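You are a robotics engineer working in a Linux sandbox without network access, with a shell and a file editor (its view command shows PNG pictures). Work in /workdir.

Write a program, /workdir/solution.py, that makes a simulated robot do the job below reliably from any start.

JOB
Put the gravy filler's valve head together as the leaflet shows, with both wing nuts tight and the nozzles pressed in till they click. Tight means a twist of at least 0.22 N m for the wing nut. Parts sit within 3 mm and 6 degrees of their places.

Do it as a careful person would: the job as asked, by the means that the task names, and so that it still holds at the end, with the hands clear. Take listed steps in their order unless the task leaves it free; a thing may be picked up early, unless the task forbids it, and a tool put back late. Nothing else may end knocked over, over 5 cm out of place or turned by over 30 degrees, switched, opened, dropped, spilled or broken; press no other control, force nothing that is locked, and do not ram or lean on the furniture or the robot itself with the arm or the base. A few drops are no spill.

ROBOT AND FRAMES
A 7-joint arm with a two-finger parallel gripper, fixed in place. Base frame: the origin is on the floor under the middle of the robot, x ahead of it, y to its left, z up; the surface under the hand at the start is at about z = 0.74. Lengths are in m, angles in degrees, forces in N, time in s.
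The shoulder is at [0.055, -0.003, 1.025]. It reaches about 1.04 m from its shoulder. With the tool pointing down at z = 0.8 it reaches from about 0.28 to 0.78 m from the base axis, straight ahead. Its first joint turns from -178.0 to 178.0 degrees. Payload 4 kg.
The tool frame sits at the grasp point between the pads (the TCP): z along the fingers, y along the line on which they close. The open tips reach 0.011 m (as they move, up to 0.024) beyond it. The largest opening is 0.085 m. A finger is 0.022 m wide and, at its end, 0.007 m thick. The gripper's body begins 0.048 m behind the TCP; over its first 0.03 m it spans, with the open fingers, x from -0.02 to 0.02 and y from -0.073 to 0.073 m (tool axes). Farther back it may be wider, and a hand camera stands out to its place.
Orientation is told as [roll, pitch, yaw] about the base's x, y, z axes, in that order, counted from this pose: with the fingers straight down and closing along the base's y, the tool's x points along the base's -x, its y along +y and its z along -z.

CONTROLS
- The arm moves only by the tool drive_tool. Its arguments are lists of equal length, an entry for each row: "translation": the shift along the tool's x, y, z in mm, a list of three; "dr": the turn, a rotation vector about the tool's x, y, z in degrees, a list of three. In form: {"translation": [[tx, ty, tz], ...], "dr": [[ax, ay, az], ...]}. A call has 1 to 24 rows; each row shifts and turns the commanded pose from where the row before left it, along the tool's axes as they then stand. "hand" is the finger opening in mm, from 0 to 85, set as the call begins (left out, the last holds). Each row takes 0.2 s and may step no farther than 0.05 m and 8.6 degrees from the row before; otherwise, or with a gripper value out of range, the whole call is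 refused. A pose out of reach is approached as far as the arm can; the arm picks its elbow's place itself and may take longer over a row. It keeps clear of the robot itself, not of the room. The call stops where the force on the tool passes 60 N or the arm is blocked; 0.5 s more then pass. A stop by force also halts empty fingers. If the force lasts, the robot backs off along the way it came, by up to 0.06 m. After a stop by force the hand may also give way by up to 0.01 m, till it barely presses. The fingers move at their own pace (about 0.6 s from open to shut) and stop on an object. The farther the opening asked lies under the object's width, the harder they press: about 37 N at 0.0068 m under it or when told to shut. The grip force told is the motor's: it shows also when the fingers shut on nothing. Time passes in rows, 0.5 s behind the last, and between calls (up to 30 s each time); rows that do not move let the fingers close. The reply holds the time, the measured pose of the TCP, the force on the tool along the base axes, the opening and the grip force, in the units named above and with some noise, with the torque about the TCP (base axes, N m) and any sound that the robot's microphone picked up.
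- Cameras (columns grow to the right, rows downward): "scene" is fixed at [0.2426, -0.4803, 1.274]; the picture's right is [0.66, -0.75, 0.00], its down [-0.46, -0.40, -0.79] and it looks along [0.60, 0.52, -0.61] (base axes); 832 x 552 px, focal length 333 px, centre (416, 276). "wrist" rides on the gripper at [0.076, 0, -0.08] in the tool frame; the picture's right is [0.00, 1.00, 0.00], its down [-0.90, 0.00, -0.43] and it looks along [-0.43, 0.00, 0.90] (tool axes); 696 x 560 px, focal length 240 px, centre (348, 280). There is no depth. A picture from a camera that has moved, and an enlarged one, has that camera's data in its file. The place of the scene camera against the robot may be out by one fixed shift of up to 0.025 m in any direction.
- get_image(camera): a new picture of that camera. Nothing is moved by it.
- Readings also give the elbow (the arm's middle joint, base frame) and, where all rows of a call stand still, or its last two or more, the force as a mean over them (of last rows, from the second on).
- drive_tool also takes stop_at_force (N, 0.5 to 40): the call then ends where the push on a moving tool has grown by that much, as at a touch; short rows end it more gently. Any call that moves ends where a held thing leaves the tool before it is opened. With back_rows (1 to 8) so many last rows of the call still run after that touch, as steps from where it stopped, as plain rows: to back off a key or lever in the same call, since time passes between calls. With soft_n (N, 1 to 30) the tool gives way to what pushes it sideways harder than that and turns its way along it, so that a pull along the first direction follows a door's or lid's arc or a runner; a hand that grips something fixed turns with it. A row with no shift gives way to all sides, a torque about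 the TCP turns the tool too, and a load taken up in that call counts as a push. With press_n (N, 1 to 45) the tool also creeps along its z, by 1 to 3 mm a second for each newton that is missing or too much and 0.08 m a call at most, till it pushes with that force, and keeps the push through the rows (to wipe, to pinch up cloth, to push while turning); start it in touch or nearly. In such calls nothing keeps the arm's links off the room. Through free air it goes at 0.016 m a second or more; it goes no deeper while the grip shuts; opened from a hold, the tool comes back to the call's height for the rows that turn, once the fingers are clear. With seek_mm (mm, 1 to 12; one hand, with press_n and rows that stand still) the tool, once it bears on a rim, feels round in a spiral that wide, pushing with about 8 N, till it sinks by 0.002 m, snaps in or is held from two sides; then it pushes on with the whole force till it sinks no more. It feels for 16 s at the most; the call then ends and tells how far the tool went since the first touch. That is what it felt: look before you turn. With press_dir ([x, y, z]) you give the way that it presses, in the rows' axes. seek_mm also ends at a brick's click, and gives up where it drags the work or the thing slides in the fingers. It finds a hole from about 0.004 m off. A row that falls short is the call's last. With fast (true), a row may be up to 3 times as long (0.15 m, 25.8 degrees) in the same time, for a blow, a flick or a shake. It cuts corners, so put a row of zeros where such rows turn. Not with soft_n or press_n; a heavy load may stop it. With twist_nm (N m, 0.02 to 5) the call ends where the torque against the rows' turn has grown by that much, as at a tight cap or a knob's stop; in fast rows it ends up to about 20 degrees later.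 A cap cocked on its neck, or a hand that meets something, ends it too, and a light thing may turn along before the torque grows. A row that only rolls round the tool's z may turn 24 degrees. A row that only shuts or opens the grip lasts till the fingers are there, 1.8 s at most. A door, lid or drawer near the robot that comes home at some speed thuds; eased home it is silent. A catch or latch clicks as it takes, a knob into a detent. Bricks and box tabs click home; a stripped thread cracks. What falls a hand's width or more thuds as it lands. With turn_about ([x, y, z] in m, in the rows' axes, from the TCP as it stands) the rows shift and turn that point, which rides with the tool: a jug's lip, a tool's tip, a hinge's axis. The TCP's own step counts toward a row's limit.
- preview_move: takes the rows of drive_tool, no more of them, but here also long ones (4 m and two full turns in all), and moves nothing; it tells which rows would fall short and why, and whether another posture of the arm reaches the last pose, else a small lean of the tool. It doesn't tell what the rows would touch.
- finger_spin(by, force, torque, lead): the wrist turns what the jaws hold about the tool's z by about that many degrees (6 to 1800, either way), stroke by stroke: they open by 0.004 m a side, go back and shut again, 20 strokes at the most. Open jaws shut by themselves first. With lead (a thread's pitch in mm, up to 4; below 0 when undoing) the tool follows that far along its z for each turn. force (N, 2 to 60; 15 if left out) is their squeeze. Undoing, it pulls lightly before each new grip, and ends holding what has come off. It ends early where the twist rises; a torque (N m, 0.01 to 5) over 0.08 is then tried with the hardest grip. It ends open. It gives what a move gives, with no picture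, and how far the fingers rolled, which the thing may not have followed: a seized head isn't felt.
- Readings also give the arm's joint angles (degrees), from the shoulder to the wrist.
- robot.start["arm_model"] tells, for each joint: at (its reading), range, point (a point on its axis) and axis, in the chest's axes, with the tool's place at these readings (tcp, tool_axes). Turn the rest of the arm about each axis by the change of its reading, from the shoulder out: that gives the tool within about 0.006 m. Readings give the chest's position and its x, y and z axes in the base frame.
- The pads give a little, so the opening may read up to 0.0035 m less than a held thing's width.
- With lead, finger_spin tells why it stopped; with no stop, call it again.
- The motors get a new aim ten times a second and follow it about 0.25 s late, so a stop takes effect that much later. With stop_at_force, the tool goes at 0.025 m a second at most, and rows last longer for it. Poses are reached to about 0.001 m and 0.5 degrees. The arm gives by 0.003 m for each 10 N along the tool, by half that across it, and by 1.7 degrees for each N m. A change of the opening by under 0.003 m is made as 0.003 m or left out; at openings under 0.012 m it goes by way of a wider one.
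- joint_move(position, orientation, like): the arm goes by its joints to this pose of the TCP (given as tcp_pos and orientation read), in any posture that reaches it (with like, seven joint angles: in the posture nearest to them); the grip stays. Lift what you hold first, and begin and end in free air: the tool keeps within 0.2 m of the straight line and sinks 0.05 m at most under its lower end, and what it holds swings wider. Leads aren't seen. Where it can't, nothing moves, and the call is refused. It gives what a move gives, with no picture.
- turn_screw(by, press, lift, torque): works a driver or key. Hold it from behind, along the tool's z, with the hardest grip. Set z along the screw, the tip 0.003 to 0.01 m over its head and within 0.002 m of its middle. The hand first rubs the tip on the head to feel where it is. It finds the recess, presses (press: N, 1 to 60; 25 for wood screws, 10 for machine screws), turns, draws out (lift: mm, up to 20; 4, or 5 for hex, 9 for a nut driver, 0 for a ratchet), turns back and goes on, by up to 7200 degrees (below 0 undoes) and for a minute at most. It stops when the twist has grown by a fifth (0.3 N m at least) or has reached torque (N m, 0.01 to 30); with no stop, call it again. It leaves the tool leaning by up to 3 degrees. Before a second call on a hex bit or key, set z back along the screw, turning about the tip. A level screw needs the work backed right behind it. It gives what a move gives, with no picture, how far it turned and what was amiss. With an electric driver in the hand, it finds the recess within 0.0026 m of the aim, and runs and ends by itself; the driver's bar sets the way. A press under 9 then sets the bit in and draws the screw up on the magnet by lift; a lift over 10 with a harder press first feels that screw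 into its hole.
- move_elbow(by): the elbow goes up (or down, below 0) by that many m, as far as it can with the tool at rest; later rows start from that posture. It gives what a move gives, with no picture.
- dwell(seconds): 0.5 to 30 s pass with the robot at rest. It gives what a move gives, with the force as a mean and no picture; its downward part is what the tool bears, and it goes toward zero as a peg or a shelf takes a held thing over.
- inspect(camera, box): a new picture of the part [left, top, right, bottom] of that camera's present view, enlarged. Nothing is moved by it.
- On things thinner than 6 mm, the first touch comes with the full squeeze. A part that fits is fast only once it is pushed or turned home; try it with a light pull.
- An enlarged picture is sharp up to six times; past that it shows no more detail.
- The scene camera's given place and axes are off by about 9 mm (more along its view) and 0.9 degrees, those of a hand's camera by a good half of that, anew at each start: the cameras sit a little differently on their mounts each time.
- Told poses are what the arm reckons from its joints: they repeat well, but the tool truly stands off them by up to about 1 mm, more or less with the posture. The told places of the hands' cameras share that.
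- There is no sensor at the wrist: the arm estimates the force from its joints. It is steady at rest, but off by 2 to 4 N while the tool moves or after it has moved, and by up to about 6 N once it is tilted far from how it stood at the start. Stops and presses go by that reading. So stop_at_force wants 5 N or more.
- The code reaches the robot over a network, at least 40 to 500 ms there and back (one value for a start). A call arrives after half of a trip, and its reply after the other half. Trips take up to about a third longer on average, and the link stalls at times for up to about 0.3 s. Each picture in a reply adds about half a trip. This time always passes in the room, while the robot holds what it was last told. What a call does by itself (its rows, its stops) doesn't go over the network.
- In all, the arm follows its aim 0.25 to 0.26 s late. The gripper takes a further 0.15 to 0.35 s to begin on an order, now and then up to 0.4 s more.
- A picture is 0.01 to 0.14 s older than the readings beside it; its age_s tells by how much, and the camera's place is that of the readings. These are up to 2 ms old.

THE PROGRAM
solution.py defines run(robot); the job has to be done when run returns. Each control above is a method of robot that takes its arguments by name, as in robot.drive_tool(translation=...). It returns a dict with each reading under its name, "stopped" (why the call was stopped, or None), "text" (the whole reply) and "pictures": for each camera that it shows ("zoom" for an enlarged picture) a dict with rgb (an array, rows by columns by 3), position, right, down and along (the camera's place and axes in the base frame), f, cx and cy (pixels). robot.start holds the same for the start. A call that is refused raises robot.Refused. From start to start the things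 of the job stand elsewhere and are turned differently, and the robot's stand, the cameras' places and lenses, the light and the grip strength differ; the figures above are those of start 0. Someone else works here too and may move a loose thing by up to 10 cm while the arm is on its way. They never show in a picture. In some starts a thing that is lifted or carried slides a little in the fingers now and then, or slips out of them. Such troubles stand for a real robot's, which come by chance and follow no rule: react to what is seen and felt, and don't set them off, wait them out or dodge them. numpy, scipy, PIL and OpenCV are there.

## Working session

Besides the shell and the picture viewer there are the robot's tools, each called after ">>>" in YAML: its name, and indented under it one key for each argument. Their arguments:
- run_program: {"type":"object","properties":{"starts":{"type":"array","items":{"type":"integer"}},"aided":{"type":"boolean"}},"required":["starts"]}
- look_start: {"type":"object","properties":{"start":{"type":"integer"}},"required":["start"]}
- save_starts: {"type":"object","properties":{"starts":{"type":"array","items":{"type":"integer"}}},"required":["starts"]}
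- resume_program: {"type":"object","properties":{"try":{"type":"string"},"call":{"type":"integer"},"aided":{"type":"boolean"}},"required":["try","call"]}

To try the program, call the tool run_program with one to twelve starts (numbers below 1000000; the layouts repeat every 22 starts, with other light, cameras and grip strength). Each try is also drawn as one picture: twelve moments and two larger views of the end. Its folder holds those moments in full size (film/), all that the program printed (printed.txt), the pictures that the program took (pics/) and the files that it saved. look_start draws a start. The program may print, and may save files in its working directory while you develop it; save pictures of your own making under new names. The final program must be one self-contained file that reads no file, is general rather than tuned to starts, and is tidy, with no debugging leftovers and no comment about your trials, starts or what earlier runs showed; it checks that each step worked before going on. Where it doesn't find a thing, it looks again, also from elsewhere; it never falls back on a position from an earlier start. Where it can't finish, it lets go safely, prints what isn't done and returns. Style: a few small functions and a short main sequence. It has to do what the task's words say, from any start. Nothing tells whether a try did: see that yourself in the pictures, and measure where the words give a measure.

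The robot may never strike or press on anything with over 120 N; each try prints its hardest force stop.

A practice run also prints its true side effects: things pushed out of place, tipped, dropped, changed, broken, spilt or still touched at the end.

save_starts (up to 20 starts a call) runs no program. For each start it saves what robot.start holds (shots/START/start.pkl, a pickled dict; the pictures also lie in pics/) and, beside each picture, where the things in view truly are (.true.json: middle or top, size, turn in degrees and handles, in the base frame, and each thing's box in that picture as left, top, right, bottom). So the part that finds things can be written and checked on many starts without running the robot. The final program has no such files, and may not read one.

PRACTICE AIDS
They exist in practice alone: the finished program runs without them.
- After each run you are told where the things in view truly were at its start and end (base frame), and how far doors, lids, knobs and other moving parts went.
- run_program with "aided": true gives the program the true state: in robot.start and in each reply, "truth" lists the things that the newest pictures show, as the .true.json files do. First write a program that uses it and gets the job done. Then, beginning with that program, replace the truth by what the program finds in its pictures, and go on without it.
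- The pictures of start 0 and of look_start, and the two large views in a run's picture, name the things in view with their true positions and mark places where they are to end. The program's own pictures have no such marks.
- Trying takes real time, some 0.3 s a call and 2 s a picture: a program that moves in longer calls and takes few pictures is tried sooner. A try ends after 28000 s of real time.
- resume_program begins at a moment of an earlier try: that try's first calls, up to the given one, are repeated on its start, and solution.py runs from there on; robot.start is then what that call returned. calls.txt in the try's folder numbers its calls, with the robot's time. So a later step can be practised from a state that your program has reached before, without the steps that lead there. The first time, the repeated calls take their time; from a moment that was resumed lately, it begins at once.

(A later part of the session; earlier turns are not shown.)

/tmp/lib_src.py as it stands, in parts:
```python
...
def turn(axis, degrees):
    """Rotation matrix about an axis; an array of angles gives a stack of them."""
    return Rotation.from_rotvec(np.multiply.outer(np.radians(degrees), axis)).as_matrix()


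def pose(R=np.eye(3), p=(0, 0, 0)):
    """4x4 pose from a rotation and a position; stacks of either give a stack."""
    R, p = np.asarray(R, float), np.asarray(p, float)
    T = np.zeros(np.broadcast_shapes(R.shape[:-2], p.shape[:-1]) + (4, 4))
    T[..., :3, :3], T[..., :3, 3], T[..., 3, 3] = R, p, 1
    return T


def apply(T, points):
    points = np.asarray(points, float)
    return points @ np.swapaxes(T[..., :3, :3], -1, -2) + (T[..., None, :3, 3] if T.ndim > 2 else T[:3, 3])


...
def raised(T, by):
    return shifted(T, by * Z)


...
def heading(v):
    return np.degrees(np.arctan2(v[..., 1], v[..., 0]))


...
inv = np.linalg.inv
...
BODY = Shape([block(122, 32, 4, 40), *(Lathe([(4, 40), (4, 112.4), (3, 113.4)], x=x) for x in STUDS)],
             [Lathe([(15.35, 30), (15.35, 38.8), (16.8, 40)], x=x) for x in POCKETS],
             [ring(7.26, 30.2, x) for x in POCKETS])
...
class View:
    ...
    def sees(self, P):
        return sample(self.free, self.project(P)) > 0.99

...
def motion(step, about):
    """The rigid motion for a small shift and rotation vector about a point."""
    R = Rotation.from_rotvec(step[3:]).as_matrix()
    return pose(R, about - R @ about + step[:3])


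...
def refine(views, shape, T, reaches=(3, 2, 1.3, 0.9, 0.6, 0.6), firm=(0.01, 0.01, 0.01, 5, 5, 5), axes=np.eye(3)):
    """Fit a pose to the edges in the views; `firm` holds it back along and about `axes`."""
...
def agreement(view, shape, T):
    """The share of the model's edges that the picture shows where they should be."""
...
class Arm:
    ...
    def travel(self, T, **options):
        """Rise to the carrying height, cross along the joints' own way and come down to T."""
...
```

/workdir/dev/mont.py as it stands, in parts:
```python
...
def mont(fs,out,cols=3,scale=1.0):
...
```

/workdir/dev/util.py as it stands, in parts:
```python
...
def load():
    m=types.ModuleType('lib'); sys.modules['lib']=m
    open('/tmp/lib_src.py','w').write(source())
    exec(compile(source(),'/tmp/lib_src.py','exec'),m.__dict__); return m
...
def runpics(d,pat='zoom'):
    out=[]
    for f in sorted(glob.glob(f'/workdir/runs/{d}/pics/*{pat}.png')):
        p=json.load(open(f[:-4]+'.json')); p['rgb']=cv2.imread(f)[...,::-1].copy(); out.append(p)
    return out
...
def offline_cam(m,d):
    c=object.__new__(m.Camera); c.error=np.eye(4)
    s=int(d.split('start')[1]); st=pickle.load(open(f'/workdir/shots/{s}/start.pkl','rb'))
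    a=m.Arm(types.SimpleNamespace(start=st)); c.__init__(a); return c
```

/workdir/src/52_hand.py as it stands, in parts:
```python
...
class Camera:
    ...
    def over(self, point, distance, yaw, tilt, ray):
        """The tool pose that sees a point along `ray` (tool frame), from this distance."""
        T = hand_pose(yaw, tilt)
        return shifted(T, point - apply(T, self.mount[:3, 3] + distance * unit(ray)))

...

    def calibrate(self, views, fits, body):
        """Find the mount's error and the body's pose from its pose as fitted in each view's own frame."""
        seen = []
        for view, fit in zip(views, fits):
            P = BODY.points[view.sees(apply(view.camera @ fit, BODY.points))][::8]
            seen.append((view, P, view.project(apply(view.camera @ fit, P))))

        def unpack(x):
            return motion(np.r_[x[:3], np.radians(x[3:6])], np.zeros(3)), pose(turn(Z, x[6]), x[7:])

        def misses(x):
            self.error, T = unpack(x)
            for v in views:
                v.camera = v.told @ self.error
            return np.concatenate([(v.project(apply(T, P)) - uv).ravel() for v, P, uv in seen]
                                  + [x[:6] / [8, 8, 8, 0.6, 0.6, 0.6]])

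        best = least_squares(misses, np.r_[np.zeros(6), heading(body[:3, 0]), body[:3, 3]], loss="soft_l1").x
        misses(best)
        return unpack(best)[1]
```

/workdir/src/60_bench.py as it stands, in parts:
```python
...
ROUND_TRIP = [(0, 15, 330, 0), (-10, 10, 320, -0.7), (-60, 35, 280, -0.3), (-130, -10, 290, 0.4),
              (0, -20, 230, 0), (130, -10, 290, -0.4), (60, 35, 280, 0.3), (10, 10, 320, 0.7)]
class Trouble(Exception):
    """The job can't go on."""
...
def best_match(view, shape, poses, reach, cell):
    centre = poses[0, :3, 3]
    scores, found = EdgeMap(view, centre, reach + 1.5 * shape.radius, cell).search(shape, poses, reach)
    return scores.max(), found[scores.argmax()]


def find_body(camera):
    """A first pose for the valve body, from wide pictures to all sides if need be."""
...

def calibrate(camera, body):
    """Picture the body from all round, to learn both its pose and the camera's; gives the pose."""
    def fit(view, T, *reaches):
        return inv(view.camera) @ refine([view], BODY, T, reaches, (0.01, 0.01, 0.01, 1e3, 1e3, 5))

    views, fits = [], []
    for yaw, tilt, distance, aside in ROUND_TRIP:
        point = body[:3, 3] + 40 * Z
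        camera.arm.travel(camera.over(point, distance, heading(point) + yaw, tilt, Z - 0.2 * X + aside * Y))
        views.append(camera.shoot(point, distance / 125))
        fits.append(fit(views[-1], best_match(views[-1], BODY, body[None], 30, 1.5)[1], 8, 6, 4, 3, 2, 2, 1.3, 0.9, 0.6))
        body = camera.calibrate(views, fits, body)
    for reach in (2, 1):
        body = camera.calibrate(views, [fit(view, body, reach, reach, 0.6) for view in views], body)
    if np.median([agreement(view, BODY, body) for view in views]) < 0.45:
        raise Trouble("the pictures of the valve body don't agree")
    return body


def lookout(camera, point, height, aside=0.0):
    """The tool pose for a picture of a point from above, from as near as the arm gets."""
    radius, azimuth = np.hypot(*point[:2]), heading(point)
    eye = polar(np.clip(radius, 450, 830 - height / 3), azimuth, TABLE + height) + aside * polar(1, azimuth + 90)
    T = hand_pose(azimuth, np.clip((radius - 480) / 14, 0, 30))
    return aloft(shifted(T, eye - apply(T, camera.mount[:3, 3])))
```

```bash
cd /workdir && cat dev/util.py dev/rec.py dev/lay.py dev/t_cal.py solution.py dev/mont.py
```

```text
import glob,pickle,sys,types,time
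import numpy as np, cv2
sys.path.insert(0,'/workdir/dev')
from mont import mont
np.set_printoptions(precision=2,suppress=True,linewidth=200)
def source(): return ''.join(open(f).read() for f in sorted(glob.glob('/workdir/src/*.py')))
def load():
    m=types.ModuleType('lib'); sys.modules['lib']=m
    open('/tmp/lib_src.py','w').write(source())
    exec(compile(source(),'/tmp/lib_src.py','exec'),m.__dict__); return m
def draw(view,items,zoom=1,crop=None,gamma=1):
    im=cv2.resize(view.rgb,None,fx=zoom,fy=zoom,interpolation=cv2.INTER_CUBIC)
    if gamma!=1: im=(255*(im/255)**gamma).astype(np.uint8)
    for it in items:
        shape,T=it[:2]; col=it[2] if len(it)>2 else (255,0,255)
        P,D,w=(a[0] for a in shape.outline(T[None],view.eye))
        for p,ww in zip((view.project(P)+0.5)*zoom-0.5,w):
            if ww>0.1 and abs(p).max()<9000: cv2.circle(im,(int(p[0]*16),int(p[1]*16)),12,col,-1,cv2.LINE_AA,4)
        if len(it)>3:
            p=view.project(T[:3,3])*zoom
            if abs(p).max()<9000: cv2.putText(im,it[3],(int(p[0])+12,int(p[1])-12),0,0.45,col,1,cv2.LINE_AA)
    if crop is not None:
        c=view.project(crop[0])*zoom; h=int(crop[1]*view.scale(crop[0])*zoom)
        im=cv2.getRectSubPix(im,(2*h,2*h),(float(c[0]),float(c[1])))
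        if len(crop)>2: im=cv2.resize(im,(crop[2],crop[2]),interpolation=cv2.INTER_AREA)
    return im
import json
def runpics(d,pat='zoom'):
    out=[]
    for f in sorted(glob.glob(f'/workdir/runs/{d}/pics/*{pat}.png')):
        p=json.load(open(f[:-4]+'.json')); p['rgb']=cv2.imread(f)[...,::-1].copy(); out.append(p)
    return out
class FakeCam:
    pass
def offline_cam(m,d):
    c=object.__new__(m.Camera); c.error=np.eye(4)
    s=int(d.split('start')[1]); st=pickle.load(open(f'/workdir/shots/{s}/start.pkl','rb'))
    a=m.Arm(types.SimpleNamespace(start=st)); c.__init__(a); return c
import time,pickle,sys
import numpy as np
class Rec:
    "robot proxy: logs every call to trace.txt"
    def __init__(s,r): s._r=r; s.start=r.start; s.Refused=r.Refused; s.f=open('trace.txt','w'); s.n=0; s.t0=time.time()
    def __getattr__(s,k):
        fn=getattr(s._r,k)
        def call(**kw):
            s.n+=1; r=fn(**kw)
            a={x:(len(y) if x=='translation' else np.round(y,2).tolist() if not isinstance(y,str) else y) for x,y in kw.items() if x!='dr'}
            if 'tcp_pos' in r:
                extra=[l for l in r['text'].split('\n') if l.split(':')[0] not in ('time_s','tcp_pos','orientation','contact_force','wrist_torque','width','gripper_force','joint angles','elbow','chest position','chest axes','mean force',"joints allow a turn about the tool's z of",'') and len(l)<300]
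                s.f.write(f"{s.n} w{time.time()-s.t0:.0f} t{r['time_s']:.0f} {k} {a} p{np.round(1000*np.array(r['tcp_pos']),1).tolist()} o{r['orientation']} F{r['contact_force']} M{r['wrist_torque']} w{r['width']*1000:.1f} g{r['gripper_force']} q{np.round(r['joint angles']).astype(int).tolist()} {' | '.join(extra)}\n")
            else: s.f.write(f"{s.n} w{time.time()-s.t0:.0f} {k} {a} {r.get('text','')[:200] if k=='preview_move' else ''}\n")
            s.f.flush(); return r
        return call
import json,glob,sys,numpy as np
def things(s):
    out=[]
    for f in sorted(glob.glob(f'/workdir/shots/{s}/pics/*.true.json')):
        d=json.load(open(f))
        L=d if isinstance(d,list) else d.get('things',d)
        for t in L:
            if not any(t['name']==o['name'] and np.allclose(t['centre'],o['centre'],atol=1e-3) for o in out): out.append(t)
    return out
if __name__=='__main__':
    print(json.dumps(things(0)[:3]))
    for s in range(22):
        T=things(s); ab={'valve seat':'Se','poppet':'Po','spring':'Sp','sight tube':'Tu','head cover':'Co','wing nut':'Nu','nozzle':'No'}
        print(s,' '.join(f"{ab.get(t['name'],t['name'])}({np.hypot(*t['centre'][:2])*1000:.0f},{np.degrees(np.arctan2(t['centre'][1],t['centre'][0])):.0f},{t['centre'][2]*1000-740:.0f},t{t.get('tilt',0):.0f})" for t in sorted(T,key=lambda t:t['name'])))
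import sys; sys.path.insert(0,'/workdir/dev')
from util import *
m=load(); globals().update({k:v for k,v in m.__dict__.items() if not k.startswith('__')})
ims=[]
for d in sys.argv[1:]:
    cam=offline_cam(m,d); P=iter(runpics(d)); V=[]
    cam.arm.travel=cam.arm.jump=lambda *a,**k:None
    def shoot(*a): V.append(cam.view(next(P),85)); return V[-1]
    cam.shoot=shoot; t=time.time()
    body=find_body(cam); ims.append(draw(V[-1],[(BODY,body)])); print(body[:3,3],heading(body[:3,0]))
    oc=cam.calibrate
    def cal(views,fits,b):
        if len(ims)%6: ims.append(draw(views[-1],[(BODY,views[-1].camera@fits[-1])]))
        return oc(views,fits,b)
    cam.calibrate=cal
    try: body=calibrate(cam,body)
    except Trouble as e: print(e)
    print(d,body[:3,3],heading(body[:3,0]),cam.error[:3,3],Rotation.from_matrix(cam.error[:3,:3]).as_rotvec(degrees=True),[round(agreement(v,BODY,body),2) for v in V[1:]],time.time()-t)
mont(ims[:12],'pics/m1.png',4,0.65)
import sys; sys.path.insert(0,'/workdir/dev')
from util import source
from rec import Rec
import pickle
exec(source())
def run(robot):
    arm=Arm(Rec(robot)); cam=Camera(arm); log=[]; tag=['find']; errs=[]; truth={}
    def addtruth(r):
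        for t in r.get('truth') or []: truth[(t['name'],tuple(np.round(t['centre'],3)))]=t
    addtruth(robot.start)
    ov=cam.view
    def view(p,w):
        log.append((tag[0],{**p,'rgb':cv2.imencode('.png',np.asarray(p['rgb']))[1]},w,arm.T)); return ov(p,w)
    cam.view=view
    oi=arm.robot.inspect
    def insp(**k):
        r=oi(**k); addtruth(r); errs.append(np.r_[arm.T[:3,3]-arm.aim[:3,3],apart(arm.T,arm.aim),arm.reply['joint angles'][2]]); return r
    arm.robot.inspect=insp
    body=find_body(cam); tag[0]='cal'; body=calibrate(cam,body); az=heading(body[:3,3])
    tag[0]='over'; T,p=overview(cam,az); arm.travel(T); cam.shoot(p,1)
    tag[0]='survey'
    for r,azs in ((450,(-60,-30,0,30,60)),(700,(60,36,12,-12,-36,-60)),(930,(-44,-24,24,44))):
        for a in azs:
            p=polar(r,az+a,TABLE); arm.travel(lookout(cam,p,400)); cam.shoot(p,2.8)
    parts=[t for t in truth.values() if t['name'] in('valve seat','poppet','spring','sight tube','wing nut','nozzle','head cover')]
    for t in sorted(parts,key=lambda t:heading(np.array(t['centre']))):
        p=1000*np.array(t['centre']); tag[0]=('close',t['name'],p)
        for s in (-65,65): arm.travel(lookout(cam,p,290,s)); cam.shoot(p,3)
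    pickle.dump(dict(log=log,truth=list(truth.values()),error=cam.error,mount=cam.mount,body=body),open('data.pkl','wb'))
    E=np.array(errs); print('err',E[:,:3].mean(0).round(1),E[:,:3].std(0).round(2),E[:,3].max().round(1),'j3',abs(E[:,4]).max(),'body',body[:3,3].round(1),heading(body[:3,0]).round(2),cam.error[:3,3].round(1),len(parts))
import sys,glob
from PIL import Image, ImageDraw
def mont(fs,out,cols=3,scale=1.0):
    ims=[Image.open(f).convert('RGB') if isinstance(f,str) else Image.fromarray(f) for f in fs]
    w=int(max(i.width for i in ims)*scale);h=int(max(i.height for i in ims)*scale)
    rows=(len(ims)+cols-1)//cols
    W=Image.new('RGB',(w*cols,h*rows))
    for i,(m,f) in enumerate(zip(ims,fs)):
        m=m.resize((int(m.width*scale),int(m.height*scale)),Image.LANCZOS)
        ImageDraw.Draw(m).text((3,3),f.split('/')[-1] if isinstance(f,str) else str(i),fill=(255,0,255))
        W.paste(m,((i%cols)*w,(i//cols)*h))
    W.save(out)
if __name__=='__main__':
    mont(sys.argv[3:],'/workdir/pics/m1.png',int(sys.argv[1]),float(sys.argv[2]))
```

```bash
cd /workdir && ls runs runs/014_start7 runs/014_start7/pics | head -80; python3 dev/mont.py 2 1 start0/pics/000_scene.png start0/pics/000_wrist.png
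```

```text
runs:
003_start0
004_start0
005_start0
006_start0
007_start21
007_start4
007_start7
007_start9
008_start0
008_start21
009_start0
010_start0
011_start0
012_start0
012_start12
013_start0
013_start1
013_start2
013_start3
014_start10
014_start11
014_start12
014_start14
014_start17
014_start19
014_start21
014_start4
014_start5
014_start7
014_start8
014_start9

runs/014_start7:
calls.txt
film
film.png
pics
printed.txt
solution.py
trace.txt

runs/014_start7/pics:
000_scene.json
000_scene.png
000_wrist.json
000_wrist.png
004_zoom.json
004_zoom.png
007_zoom.json
007_zoom.png
009_zoom.json
009_zoom.png
013_zoom.json
013_zoom.png
015_zoom.json
015_zoom.png
018_zoom.json
018_zoom.png
020_zoom.json
020_zoom.png
023_zoom.json
023_zoom.png
026_zoom.json
026_zoom.png
```

View /workdir/pics/m1.png

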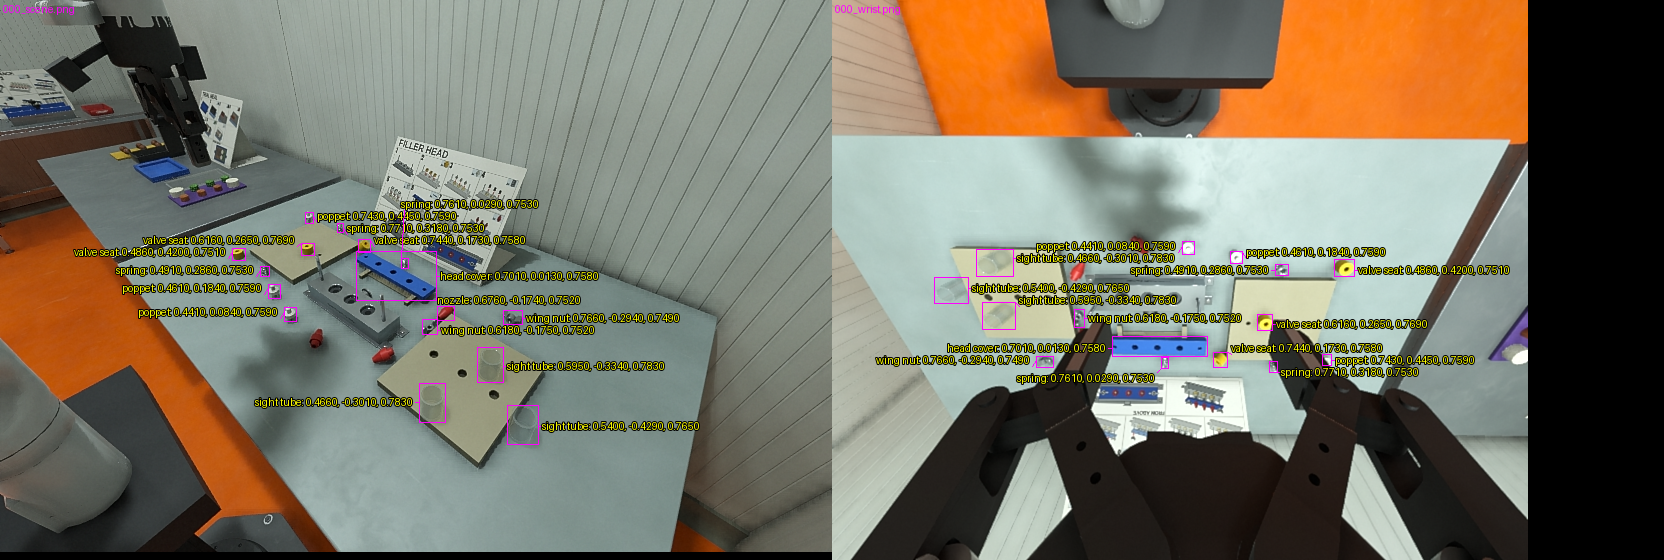

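```bash
cd /workdir && python3 dev/t_cal.py 014_start7 014_start17; cat runs/014_start*/printed.txt | head -30; cat runs/013_start*/printed.txt
```

```text
[550.06  -9.38 738.2 ] 90.06021905655109
the pictures of the valve body don't agree
014_start7 [550.06  -9.38 738.2 ] 90.06021905655109 [-38.33  13.05 -52.19] [ 0.89 -1.56  5.14] [0.08, 0.06, 0.08, 0.07, 0.08, 0.1, 0.08, 0.06] 3.7474875450134277
[552.74 101.38 744.52] 90.04828275884506
the pictures of the valve body don't agree
014_start17 [552.74 101.38 744.52] 90.04828275884506 [-132.41   33.97   30.07] [-1.38  4.74 -9.81] [0.08, 0.07, 0.09, 0.02, 0.07, 0.08, 0.06, 0.06] 3.607269287109375
err [-0.  -0.  -0.1] [0.48 0.5  0.5 ] 2.1 j3 71.0 body [549.1   0.4 740.2] 90.06 [-1.4 -2.8  0.4] 16
err [-0.1  0.  -0.2] [0.42 0.54 0.37] 1.8 j3 70.5 body [550.2  49.3 740.2] 90.05 [-2.6  3.7 -7.8] 16
err [ 0.  -0.1 -0. ] [0.59 0.52 0.45] 1.8 j3 50.2 body [ 200.1 -549.6  740.2] -0.01 [ 0.8 -3.5 -5.3] 16
err [ 0.  -0.  -0.2] [0.42 0.45 0.52] 1.7 j3 72.6 body [550.2  49.9 740.1] 89.96 [1.9 0.6 7.8] 16
Traceback (most recent call last):
  File "solution.py", line 19, in run
    body=find_body(cam); tag[0]='cal'; body=calibrate(cam,body); az=heading(body[:3,3])
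                                            ~~~~~~~~~^^^^^^^^^^
  File "<string>", line 610, in calibrate
<run_path>.Trouble: the pictures of the valve body don't agree
err [-0.1  0.  -0.3] [0.46 0.5  0.5 ] 2.6 j3 72.5 body [549.6  99.9 740.1] 89.94 [ 1.  -1.9 -8.6] 16
err [ 0.1  0.  -0.1] [0.41 0.5  0.37] 1.7 j3 96.1 body [549.8  49.9 740. ] 90.03 [-2.1 -4.2  1.4] 16
err [ 0.1  0.1 -0.1] [0.46 0.52 0.48] 2.6 j3 65.5 body [549.9  49.9 740.3] 89.96 [ 2.1 -2.2  4. ] 16
err [-0.1 -0.  -0.1] [0.43 0.63 0.37] 2.6 j3 55.1 body [ 549.6 -200.8  740.3] 89.95 [1.7 2.7 1.9] 16
Traceback (most recent call last):
  File "solution.py", line 19, in run
    body=find_body(cam); tag[0]='cal'; body=calibrate(cam,body); az=heading(body[:3,3])
                                            ~~~~~~~~~^^^^^^^^^^
  File "<string>", line 610, in calibrate
<run_path>.Trouble: the pictures of the valve body don't agree
err [-0.   0.   0.1] [0.49 0.49 0.44] 2.3 j3 60.6 body [ 549.1 -100.1  740. ] 89.96 [-0.7  2.   6.5] 17
err [ 0.1 -0.  -0. ] [0.42 0.48 0.53] 2.0 j3 42.7 body [600.7 -50.  740. ] 89.96 [-5.5  5.4 11.9] 16
err [-0.1 -0.1 -0.9] [0.71 0.62 1.24] 4.3 j3 80.7 body [550.    0.1 740.1] 89.97 [ -5.7   0.9 -13.8] 16
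err [0.7 0.1 0.3] [0.56 0.54 0.77] 2.7 j3 70.6 body [550.3  99.9 739.9] 89.98 [-2.1 -0.5 -7.1] 16
err [-0.9  0.7  0. ] [1.1  1.06 0.4 ] 4.2 j3 70.1 body [550.  100.8 739.3] 89.95 [ 1.6 -4.8  4.9] 16
err [-0.3  0.4 -0.8] [0.76 0.63 1.57] 4.6 j3 77.2 body [550.1  -0.5 740. ] 89.92 [-1.4 -0.7 -1.5] 16
```

View /workdir/pics/m1.png

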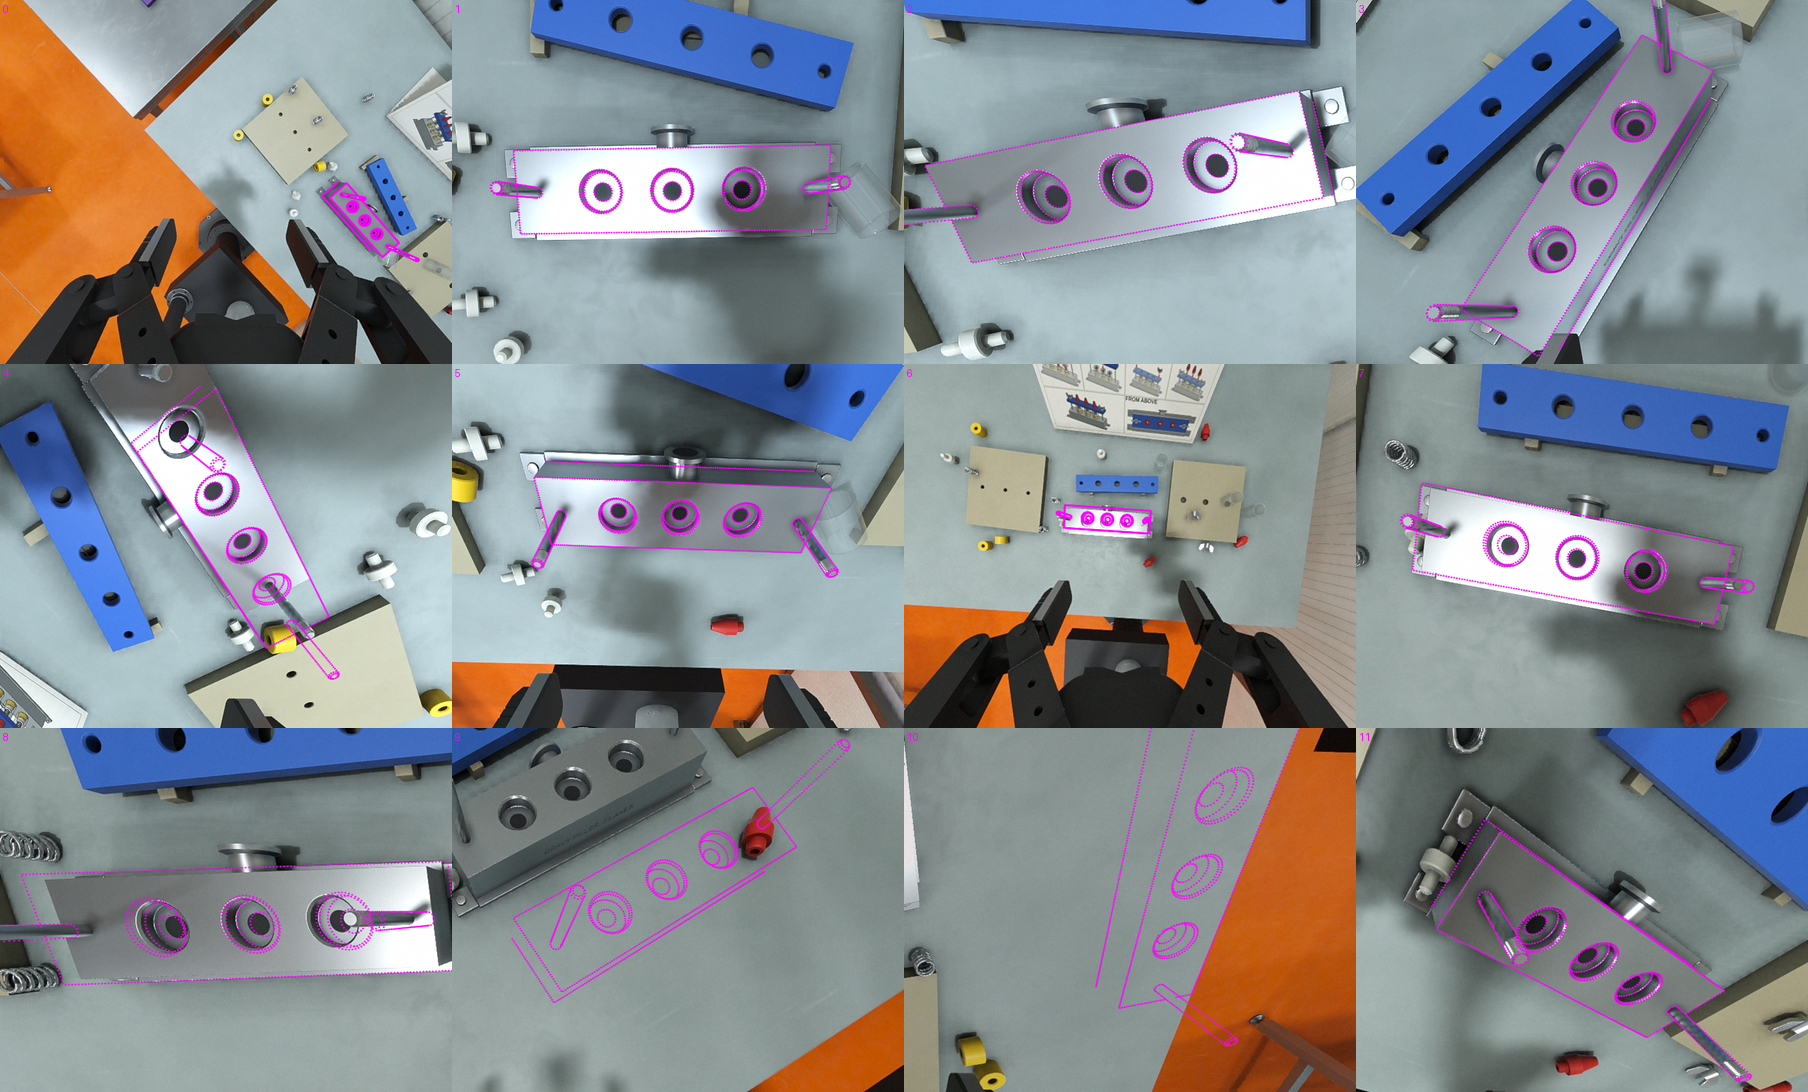

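```bash
cd /workdir && python3 - <<'E'
import re
s=open('src/60_bench.py').read()
a=s.index('def calibrate(camera, body):'); b=s.index('def lookout')
s=s[:a]+'''def fit_body(view, guesses, *reaches):
    """The best fit of the body in one view, from these guesses: its agreement and its pose as the camera has it."""
    fits = [refine([view], BODY, T, reaches, (0.01, 0.01, 0.01, 1e3, 1e3, 5)) for T in guesses]
    return max(((agreement(view, BODY, T), inv(view.camera) @ T) for T in fits), key=lambda fit: fit[0])


def calibrate(camera, body):
    """Picture the body from all round, to learn both its pose and the camera's; gives the pose."""
    views, fits, point = [], [], body[:3, 3] + 40 * Z
    for yaw, tilt, distance, aside in ROUND_TRIP:
        camera.arm.travel(camera.over(point, distance, heading(point) + yaw, tilt, Z - 0.2 * X + aside * Y))
        views.append(camera.shoot(point, distance / 125))
        guesses = [best_match(views[-1], BODY, raised(body, up)[None], 35, 1.5)[1] for up in range(-18, 19, 6)]
        fits.append(fit_body(views[-1], guesses, 4, 3, 2, 2, 1.3, 0.9, 0.6))
    for reach in (3, 1.5, 1):
        good = [(view, T) for view, (score, T) in zip(views, fits) if score > 0.45]
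        if len(good) < 5:
            raise Trouble("the pictures of the valve body don't agree")
        body = camera.calibrate(good, body)
        for view in views:
            view.camera = view.told @ camera.error
        fits = [fit_body(view, [body], reach, reach, 0.9, 0.6) for view in views]
    return body


'''+s[b:]
open('src/60_bench.py','w').write(s)
s=open('src/52_hand.py').read()
a=s.index('    def calibrate(self')
s=s[:a]+'''    def calibrate(self, fits, body):
        """Find the mount's error and the body's pose, from views paired with its pose in their own frames."""
        seen = [(view.told, apply(fit, P), P) for view, fit in fits
                for P in [BODY.points[view.sees(apply(view.camera @ fit, BODY.points))][::8]]]

        def unpack(x):
            return motion(np.r_[x[:3], np.radians(x[3:6])], np.zeros(3)), pose(turn(Z, x[6]), x[7:])

        def misses(x):
            error, T = unpack(x)
            pairs = [(apply(inv(told @ error) @ T, P), Q) for told, Q, P in seen]
            return np.concatenate([600 * (A[:, :2] / A[:, 2:] - B[:, :2] / B[:, 2:]).ravel() for A, B in pairs]
                                  + [x[:6] / [8, 8, 8, 0.6, 0.6, 0.6]])

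        first = np.r_[np.zeros(6), heading(body[:3, 0]), body[:3, 3]]
        self.error, body = unpack(least_squares(misses, first, loss="soft_l1").x)
        return body
'''
open('src/52_hand.py','w').write(s)
open('dev/t_cal.py','w').write('''import sys; sys.path.insert(0,'/workdir/dev')
from util import *
m=load(); globals().update({k:v for k,v in m.__dict__.items() if not k.startswith('__')})
for d in sys.argv[1:]:
    d=d.replace('runs/','')
    cam=offline_cam(m,d); P=iter(runpics(d)); V=[]
    cam.arm.travel=cam.arm.jump=lambda *a,**k:None
    def shoot(*a): V.append(cam.view(next(P),85)); return V[-1]
    cam.shoot=shoot; t=time.time()
    body=find_body(cam); S=[]
    of=m.fit_body
    def fb(*a): r=of(*a); S.append(round(r[0],2)); return r
    m.fit_body=fb
    try: body=calibrate(cam,body)
    except Trouble as e: print(e)
    m.fit_body=of
    print(d,body[:3,3],round(heading(body[:3,0]),2),cam.error[:3,3],Rotation.from_matrix(cam.error[:3,:3]).as_rotvec(degrees=True),S[:8],[round(agreement(v,BODY,body),2) for v in V[-8:]],round(time.time()-t))
''')
E
python3 dev/t_cal.py runs/013_* runs/014_*
```

```text
013_start0 [549.95   0.12 740.12] 89.97 [ -5.67   0.92 -13.8 ] [-0.3  -0.07 -0.32] [0.63, 0.76, 0.77, 0.76, 0.71, 0.72, 0.76, 0.78] [0.6, 0.74, 0.76, 0.74, 0.67, 0.69, 0.74, 0.71] 10
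013_start1 [550.23  99.92 740.01] 89.98 [-2.08 -0.68 -7.17] [-0.36 -0.41  0.3 ] [0.62, 0.76, 0.76, 0.77, 0.76, 0.7, 0.8, 0.8] [0.62, 0.68, 0.68, 0.74, 0.58, 0.66, 0.77, 0.63] 10
013_start2 [549.97 100.78 739.41] 89.95 [ 1.59 -4.88  4.7 ] [-0.43 -0.35  0.18] [0.58, 0.68, 0.68, 0.7, 0.68, 0.61, 0.74, 0.74] [0.56, 0.62, 0.57, 0.53, 0.52, 0.46, 0.7, 0.69] 10
013_start3 [550.1   -0.46 740.  ] 89.93 [-1.41 -0.72 -1.53] [ 0.02 -0.09  0.13] [0.63, 0.78, 0.8, 0.8, 0.75, 0.76, 0.78, 0.8] [0.61, 0.76, 0.63, 0.73, 0.73, 0.74, 0.7, 0.72] 10
014_start10 [549.1    0.39 740.24] 90.06 [-1.4  -2.72  0.38] [0.25 0.27 0.17] [0.58, 0.72, 0.7, 0.77, 0.67, 0.66, 0.72, 0.73] [0.56, 0.69, 0.7, 0.76, 0.63, 0.63, 0.68, 0.64] 10
014_start11 [550.14  49.36 740.22] 90.05 [-2.56  3.76 -7.83] [0.25 0.1  0.6 ] [0.63, 0.74, 0.78, 0.8, 0.72, 0.71, 0.78, 0.78] [0.62, 0.71, 0.68, 0.76, 0.66, 0.65, 0.73, 0.72] 10
014_start12 [ 200.11 -549.55  740.22] -0.02 [ 0.87 -3.33 -5.31] [-0.41  0.05 -0.01] [0.63, 0.78, 0.71, 0.82, 0.73, 0.65, 0.76, 0.74] [0.6, 0.75, 0.68, 0.72, 0.69, 0.64, 0.72, 0.7] 10
014_start14 [550.22  49.9  740.11] 89.96 [2.03 0.66 7.77] [ 0.51 -0.52 -0.31] [0.6, 0.72, 0.78, 0.83, 0.74, 0.69, 0.81, 0.8] [0.59, 0.68, 0.67, 0.76, 0.69, 0.62, 0.52, 0.78] 10
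014_start17 [549.88 100.14 740.04] 90.05 [ 2.38 -3.77 -5.79] [ 0.12  0.57 -0.13] [0.63, 0.71, 0.69, 0.8, 0.62, 0.72, 0.77, 0.68] [0.62, 0.68, 0.68, 0.36, 0.61, 0.65, 0.74, 0.69] 10
014_start19 [549.61  99.9  740.15] 89.95 [ 1.   -1.85 -8.59] [-0.29 -0.    0.03] [0.63, 0.74, 0.76, 0.73, 0.73, 0.67, 0.8, 0.78] [0.6, 0.71, 0.69, 0.71, 0.7, 0.64, 0.77, 0.71] 11
014_start21 [549.85  49.91 740.09] 90.03 [-2.14 -4.25  1.38] [-0.35 -0.01  0.1 ] [0.57, 0.64, 0.68, 0.71, 0.64, 0.63, 0.7, 0.68] [0.56, 0.61, 0.46, 0.65, 0.6, 0.59, 0.63, 0.63] 11
014_start4 [549.93  49.93 740.31] 89.96 [ 2.13 -2.1   4.01] [-0.75  0.06 -0.55] [0.62, 0.7, 0.73, 0.82, 0.71, 0.68, 0.77, 0.72] [0.59, 0.67, 0.71, 0.81, 0.69, 0.66, 0.68, 0.69] 11
014_start5 [ 549.58 -200.82  740.33] 89.95 [1.71 2.71 1.9 ] [ 0.12  0.07 -0.14] [0.62, 0.79, 0.7, 0.7, 0.68, 0.68, 0.71, 0.75] [0.6, 0.78, 0.68, 0.66, 0.66, 0.67, 0.7, 0.71] 10
014_start7 [550.     1.08 740.37] 90.06 [-3.65 -4.76 -2.1 ] [ 0.03 -0.29 -0.21] [0.65, 0.76, 0.81, 0.81, 0.73, 0.7, 0.8, 0.77] [0.38, 0.66, 0.6, 0.66, 0.69, 0.65, 0.74, 0.53] 10
014_start8 [ 549.11 -100.1   740.05] 89.96 [-0.73  1.99  6.52] [-0.07  0.19  0.33] [0.61, 0.83, 0.76, 0.7, 0.76, 0.64, 0.77, 0.77] [0.6, 0.8, 0.75, 0.69, 0.74, 0.66, 0.75, 0.74] 11
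014_start9 [600.72 -50.03 740.05] 89.97 [-5.45  5.5  11.9 ] [-0.25  0.18 -0.54] [0.6, 0.8, 0.77, 0.82, 0.77, 0.74, 0.78, 0.82] [0.57, 0.72, 0.54, 0.75, 0.75, 0.72, 0.7, 0.78] 10
```

```bash
cd /workdir && cat >> dev/util.py <<'E'
import os
def dataset(m,s):
    d=[x for x in glob.glob(f'/workdir/runs/*_start{s}') if os.path.exists(x+'/data.pkl')][-1]
    D=pickle.load(open(d+'/data.pkl','rb')); cam=offline_cam(m,os.path.basename(d)); cam.error=D['error']; cam.mount=D['mount']
    def view(i):
        tag,p,w,T=D['log'][i]; return cam.view({**p,'rgb':cv2.imdecode(p['rgb'],1)},w)
    D['view']=view; D['cam']=cam
    D['idx']=lambda name:[i for i,l in enumerate(D['log']) if l[0]==name or (isinstance(l[0],tuple) and l[0][0]==name)]
    return D
E
python3 - <<'E'
import sys; sys.path.insert(0,'/workdir/dev')
from util import *
m=load(); D=dataset(m,9)
mont([D['view'](i).rgb for i in D['idx']('over')+D['idx']('survey')],'pics/m1.png',4,0.7)
mont([D['view'](i).rgb[130:430,198:498] for i in D['idx']('close')],'pics/m2.png',8,0.8)
print(D['truth'][:4]); print([t['name'] for t in D['truth']])
E
```

```text
[{'name': 'valve seat', 'centre': [0.721, 0.104, 0.751], 'size': [0.03, 0.03, 0.022], 'yaw': -140.0, 'tilt': 180, 'foot_top_z': [0.74, 0.762]}, {'name': 'valve seat', 'centre': [0.479, 0.222, 0.755], 'size': [0.03, 0.03, 0.022], 'yaw': 89.0, 'tilt': 90, 'foot_top_z': [0.734, 0.776]}, {'name': 'valve seat', 'centre': [0.492, 0.339, 0.755], 'size': [0.03, 0.03, 0.022], 'yaw': 83.0, 'tilt': 90, 'foot_top_z': [0.734, 0.776]}, {'name': 'poppet', 'centre': [0.688, 0.095, 0.759], 'size': [0.024, 0.024, 0.038], 'yaw': -51.0, 'tilt': 0, 'foot_top_z': [0.74, 0.778]}]
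['valve seat', 'valve seat', 'valve seat', 'poppet', 'poppet', 'poppet', 'spring', 'spring', 'spring', 'sight tube', 'sight tube', 'sight tube', 'head cover', 'wing nut', 'wing nut', 'nozzle']
```

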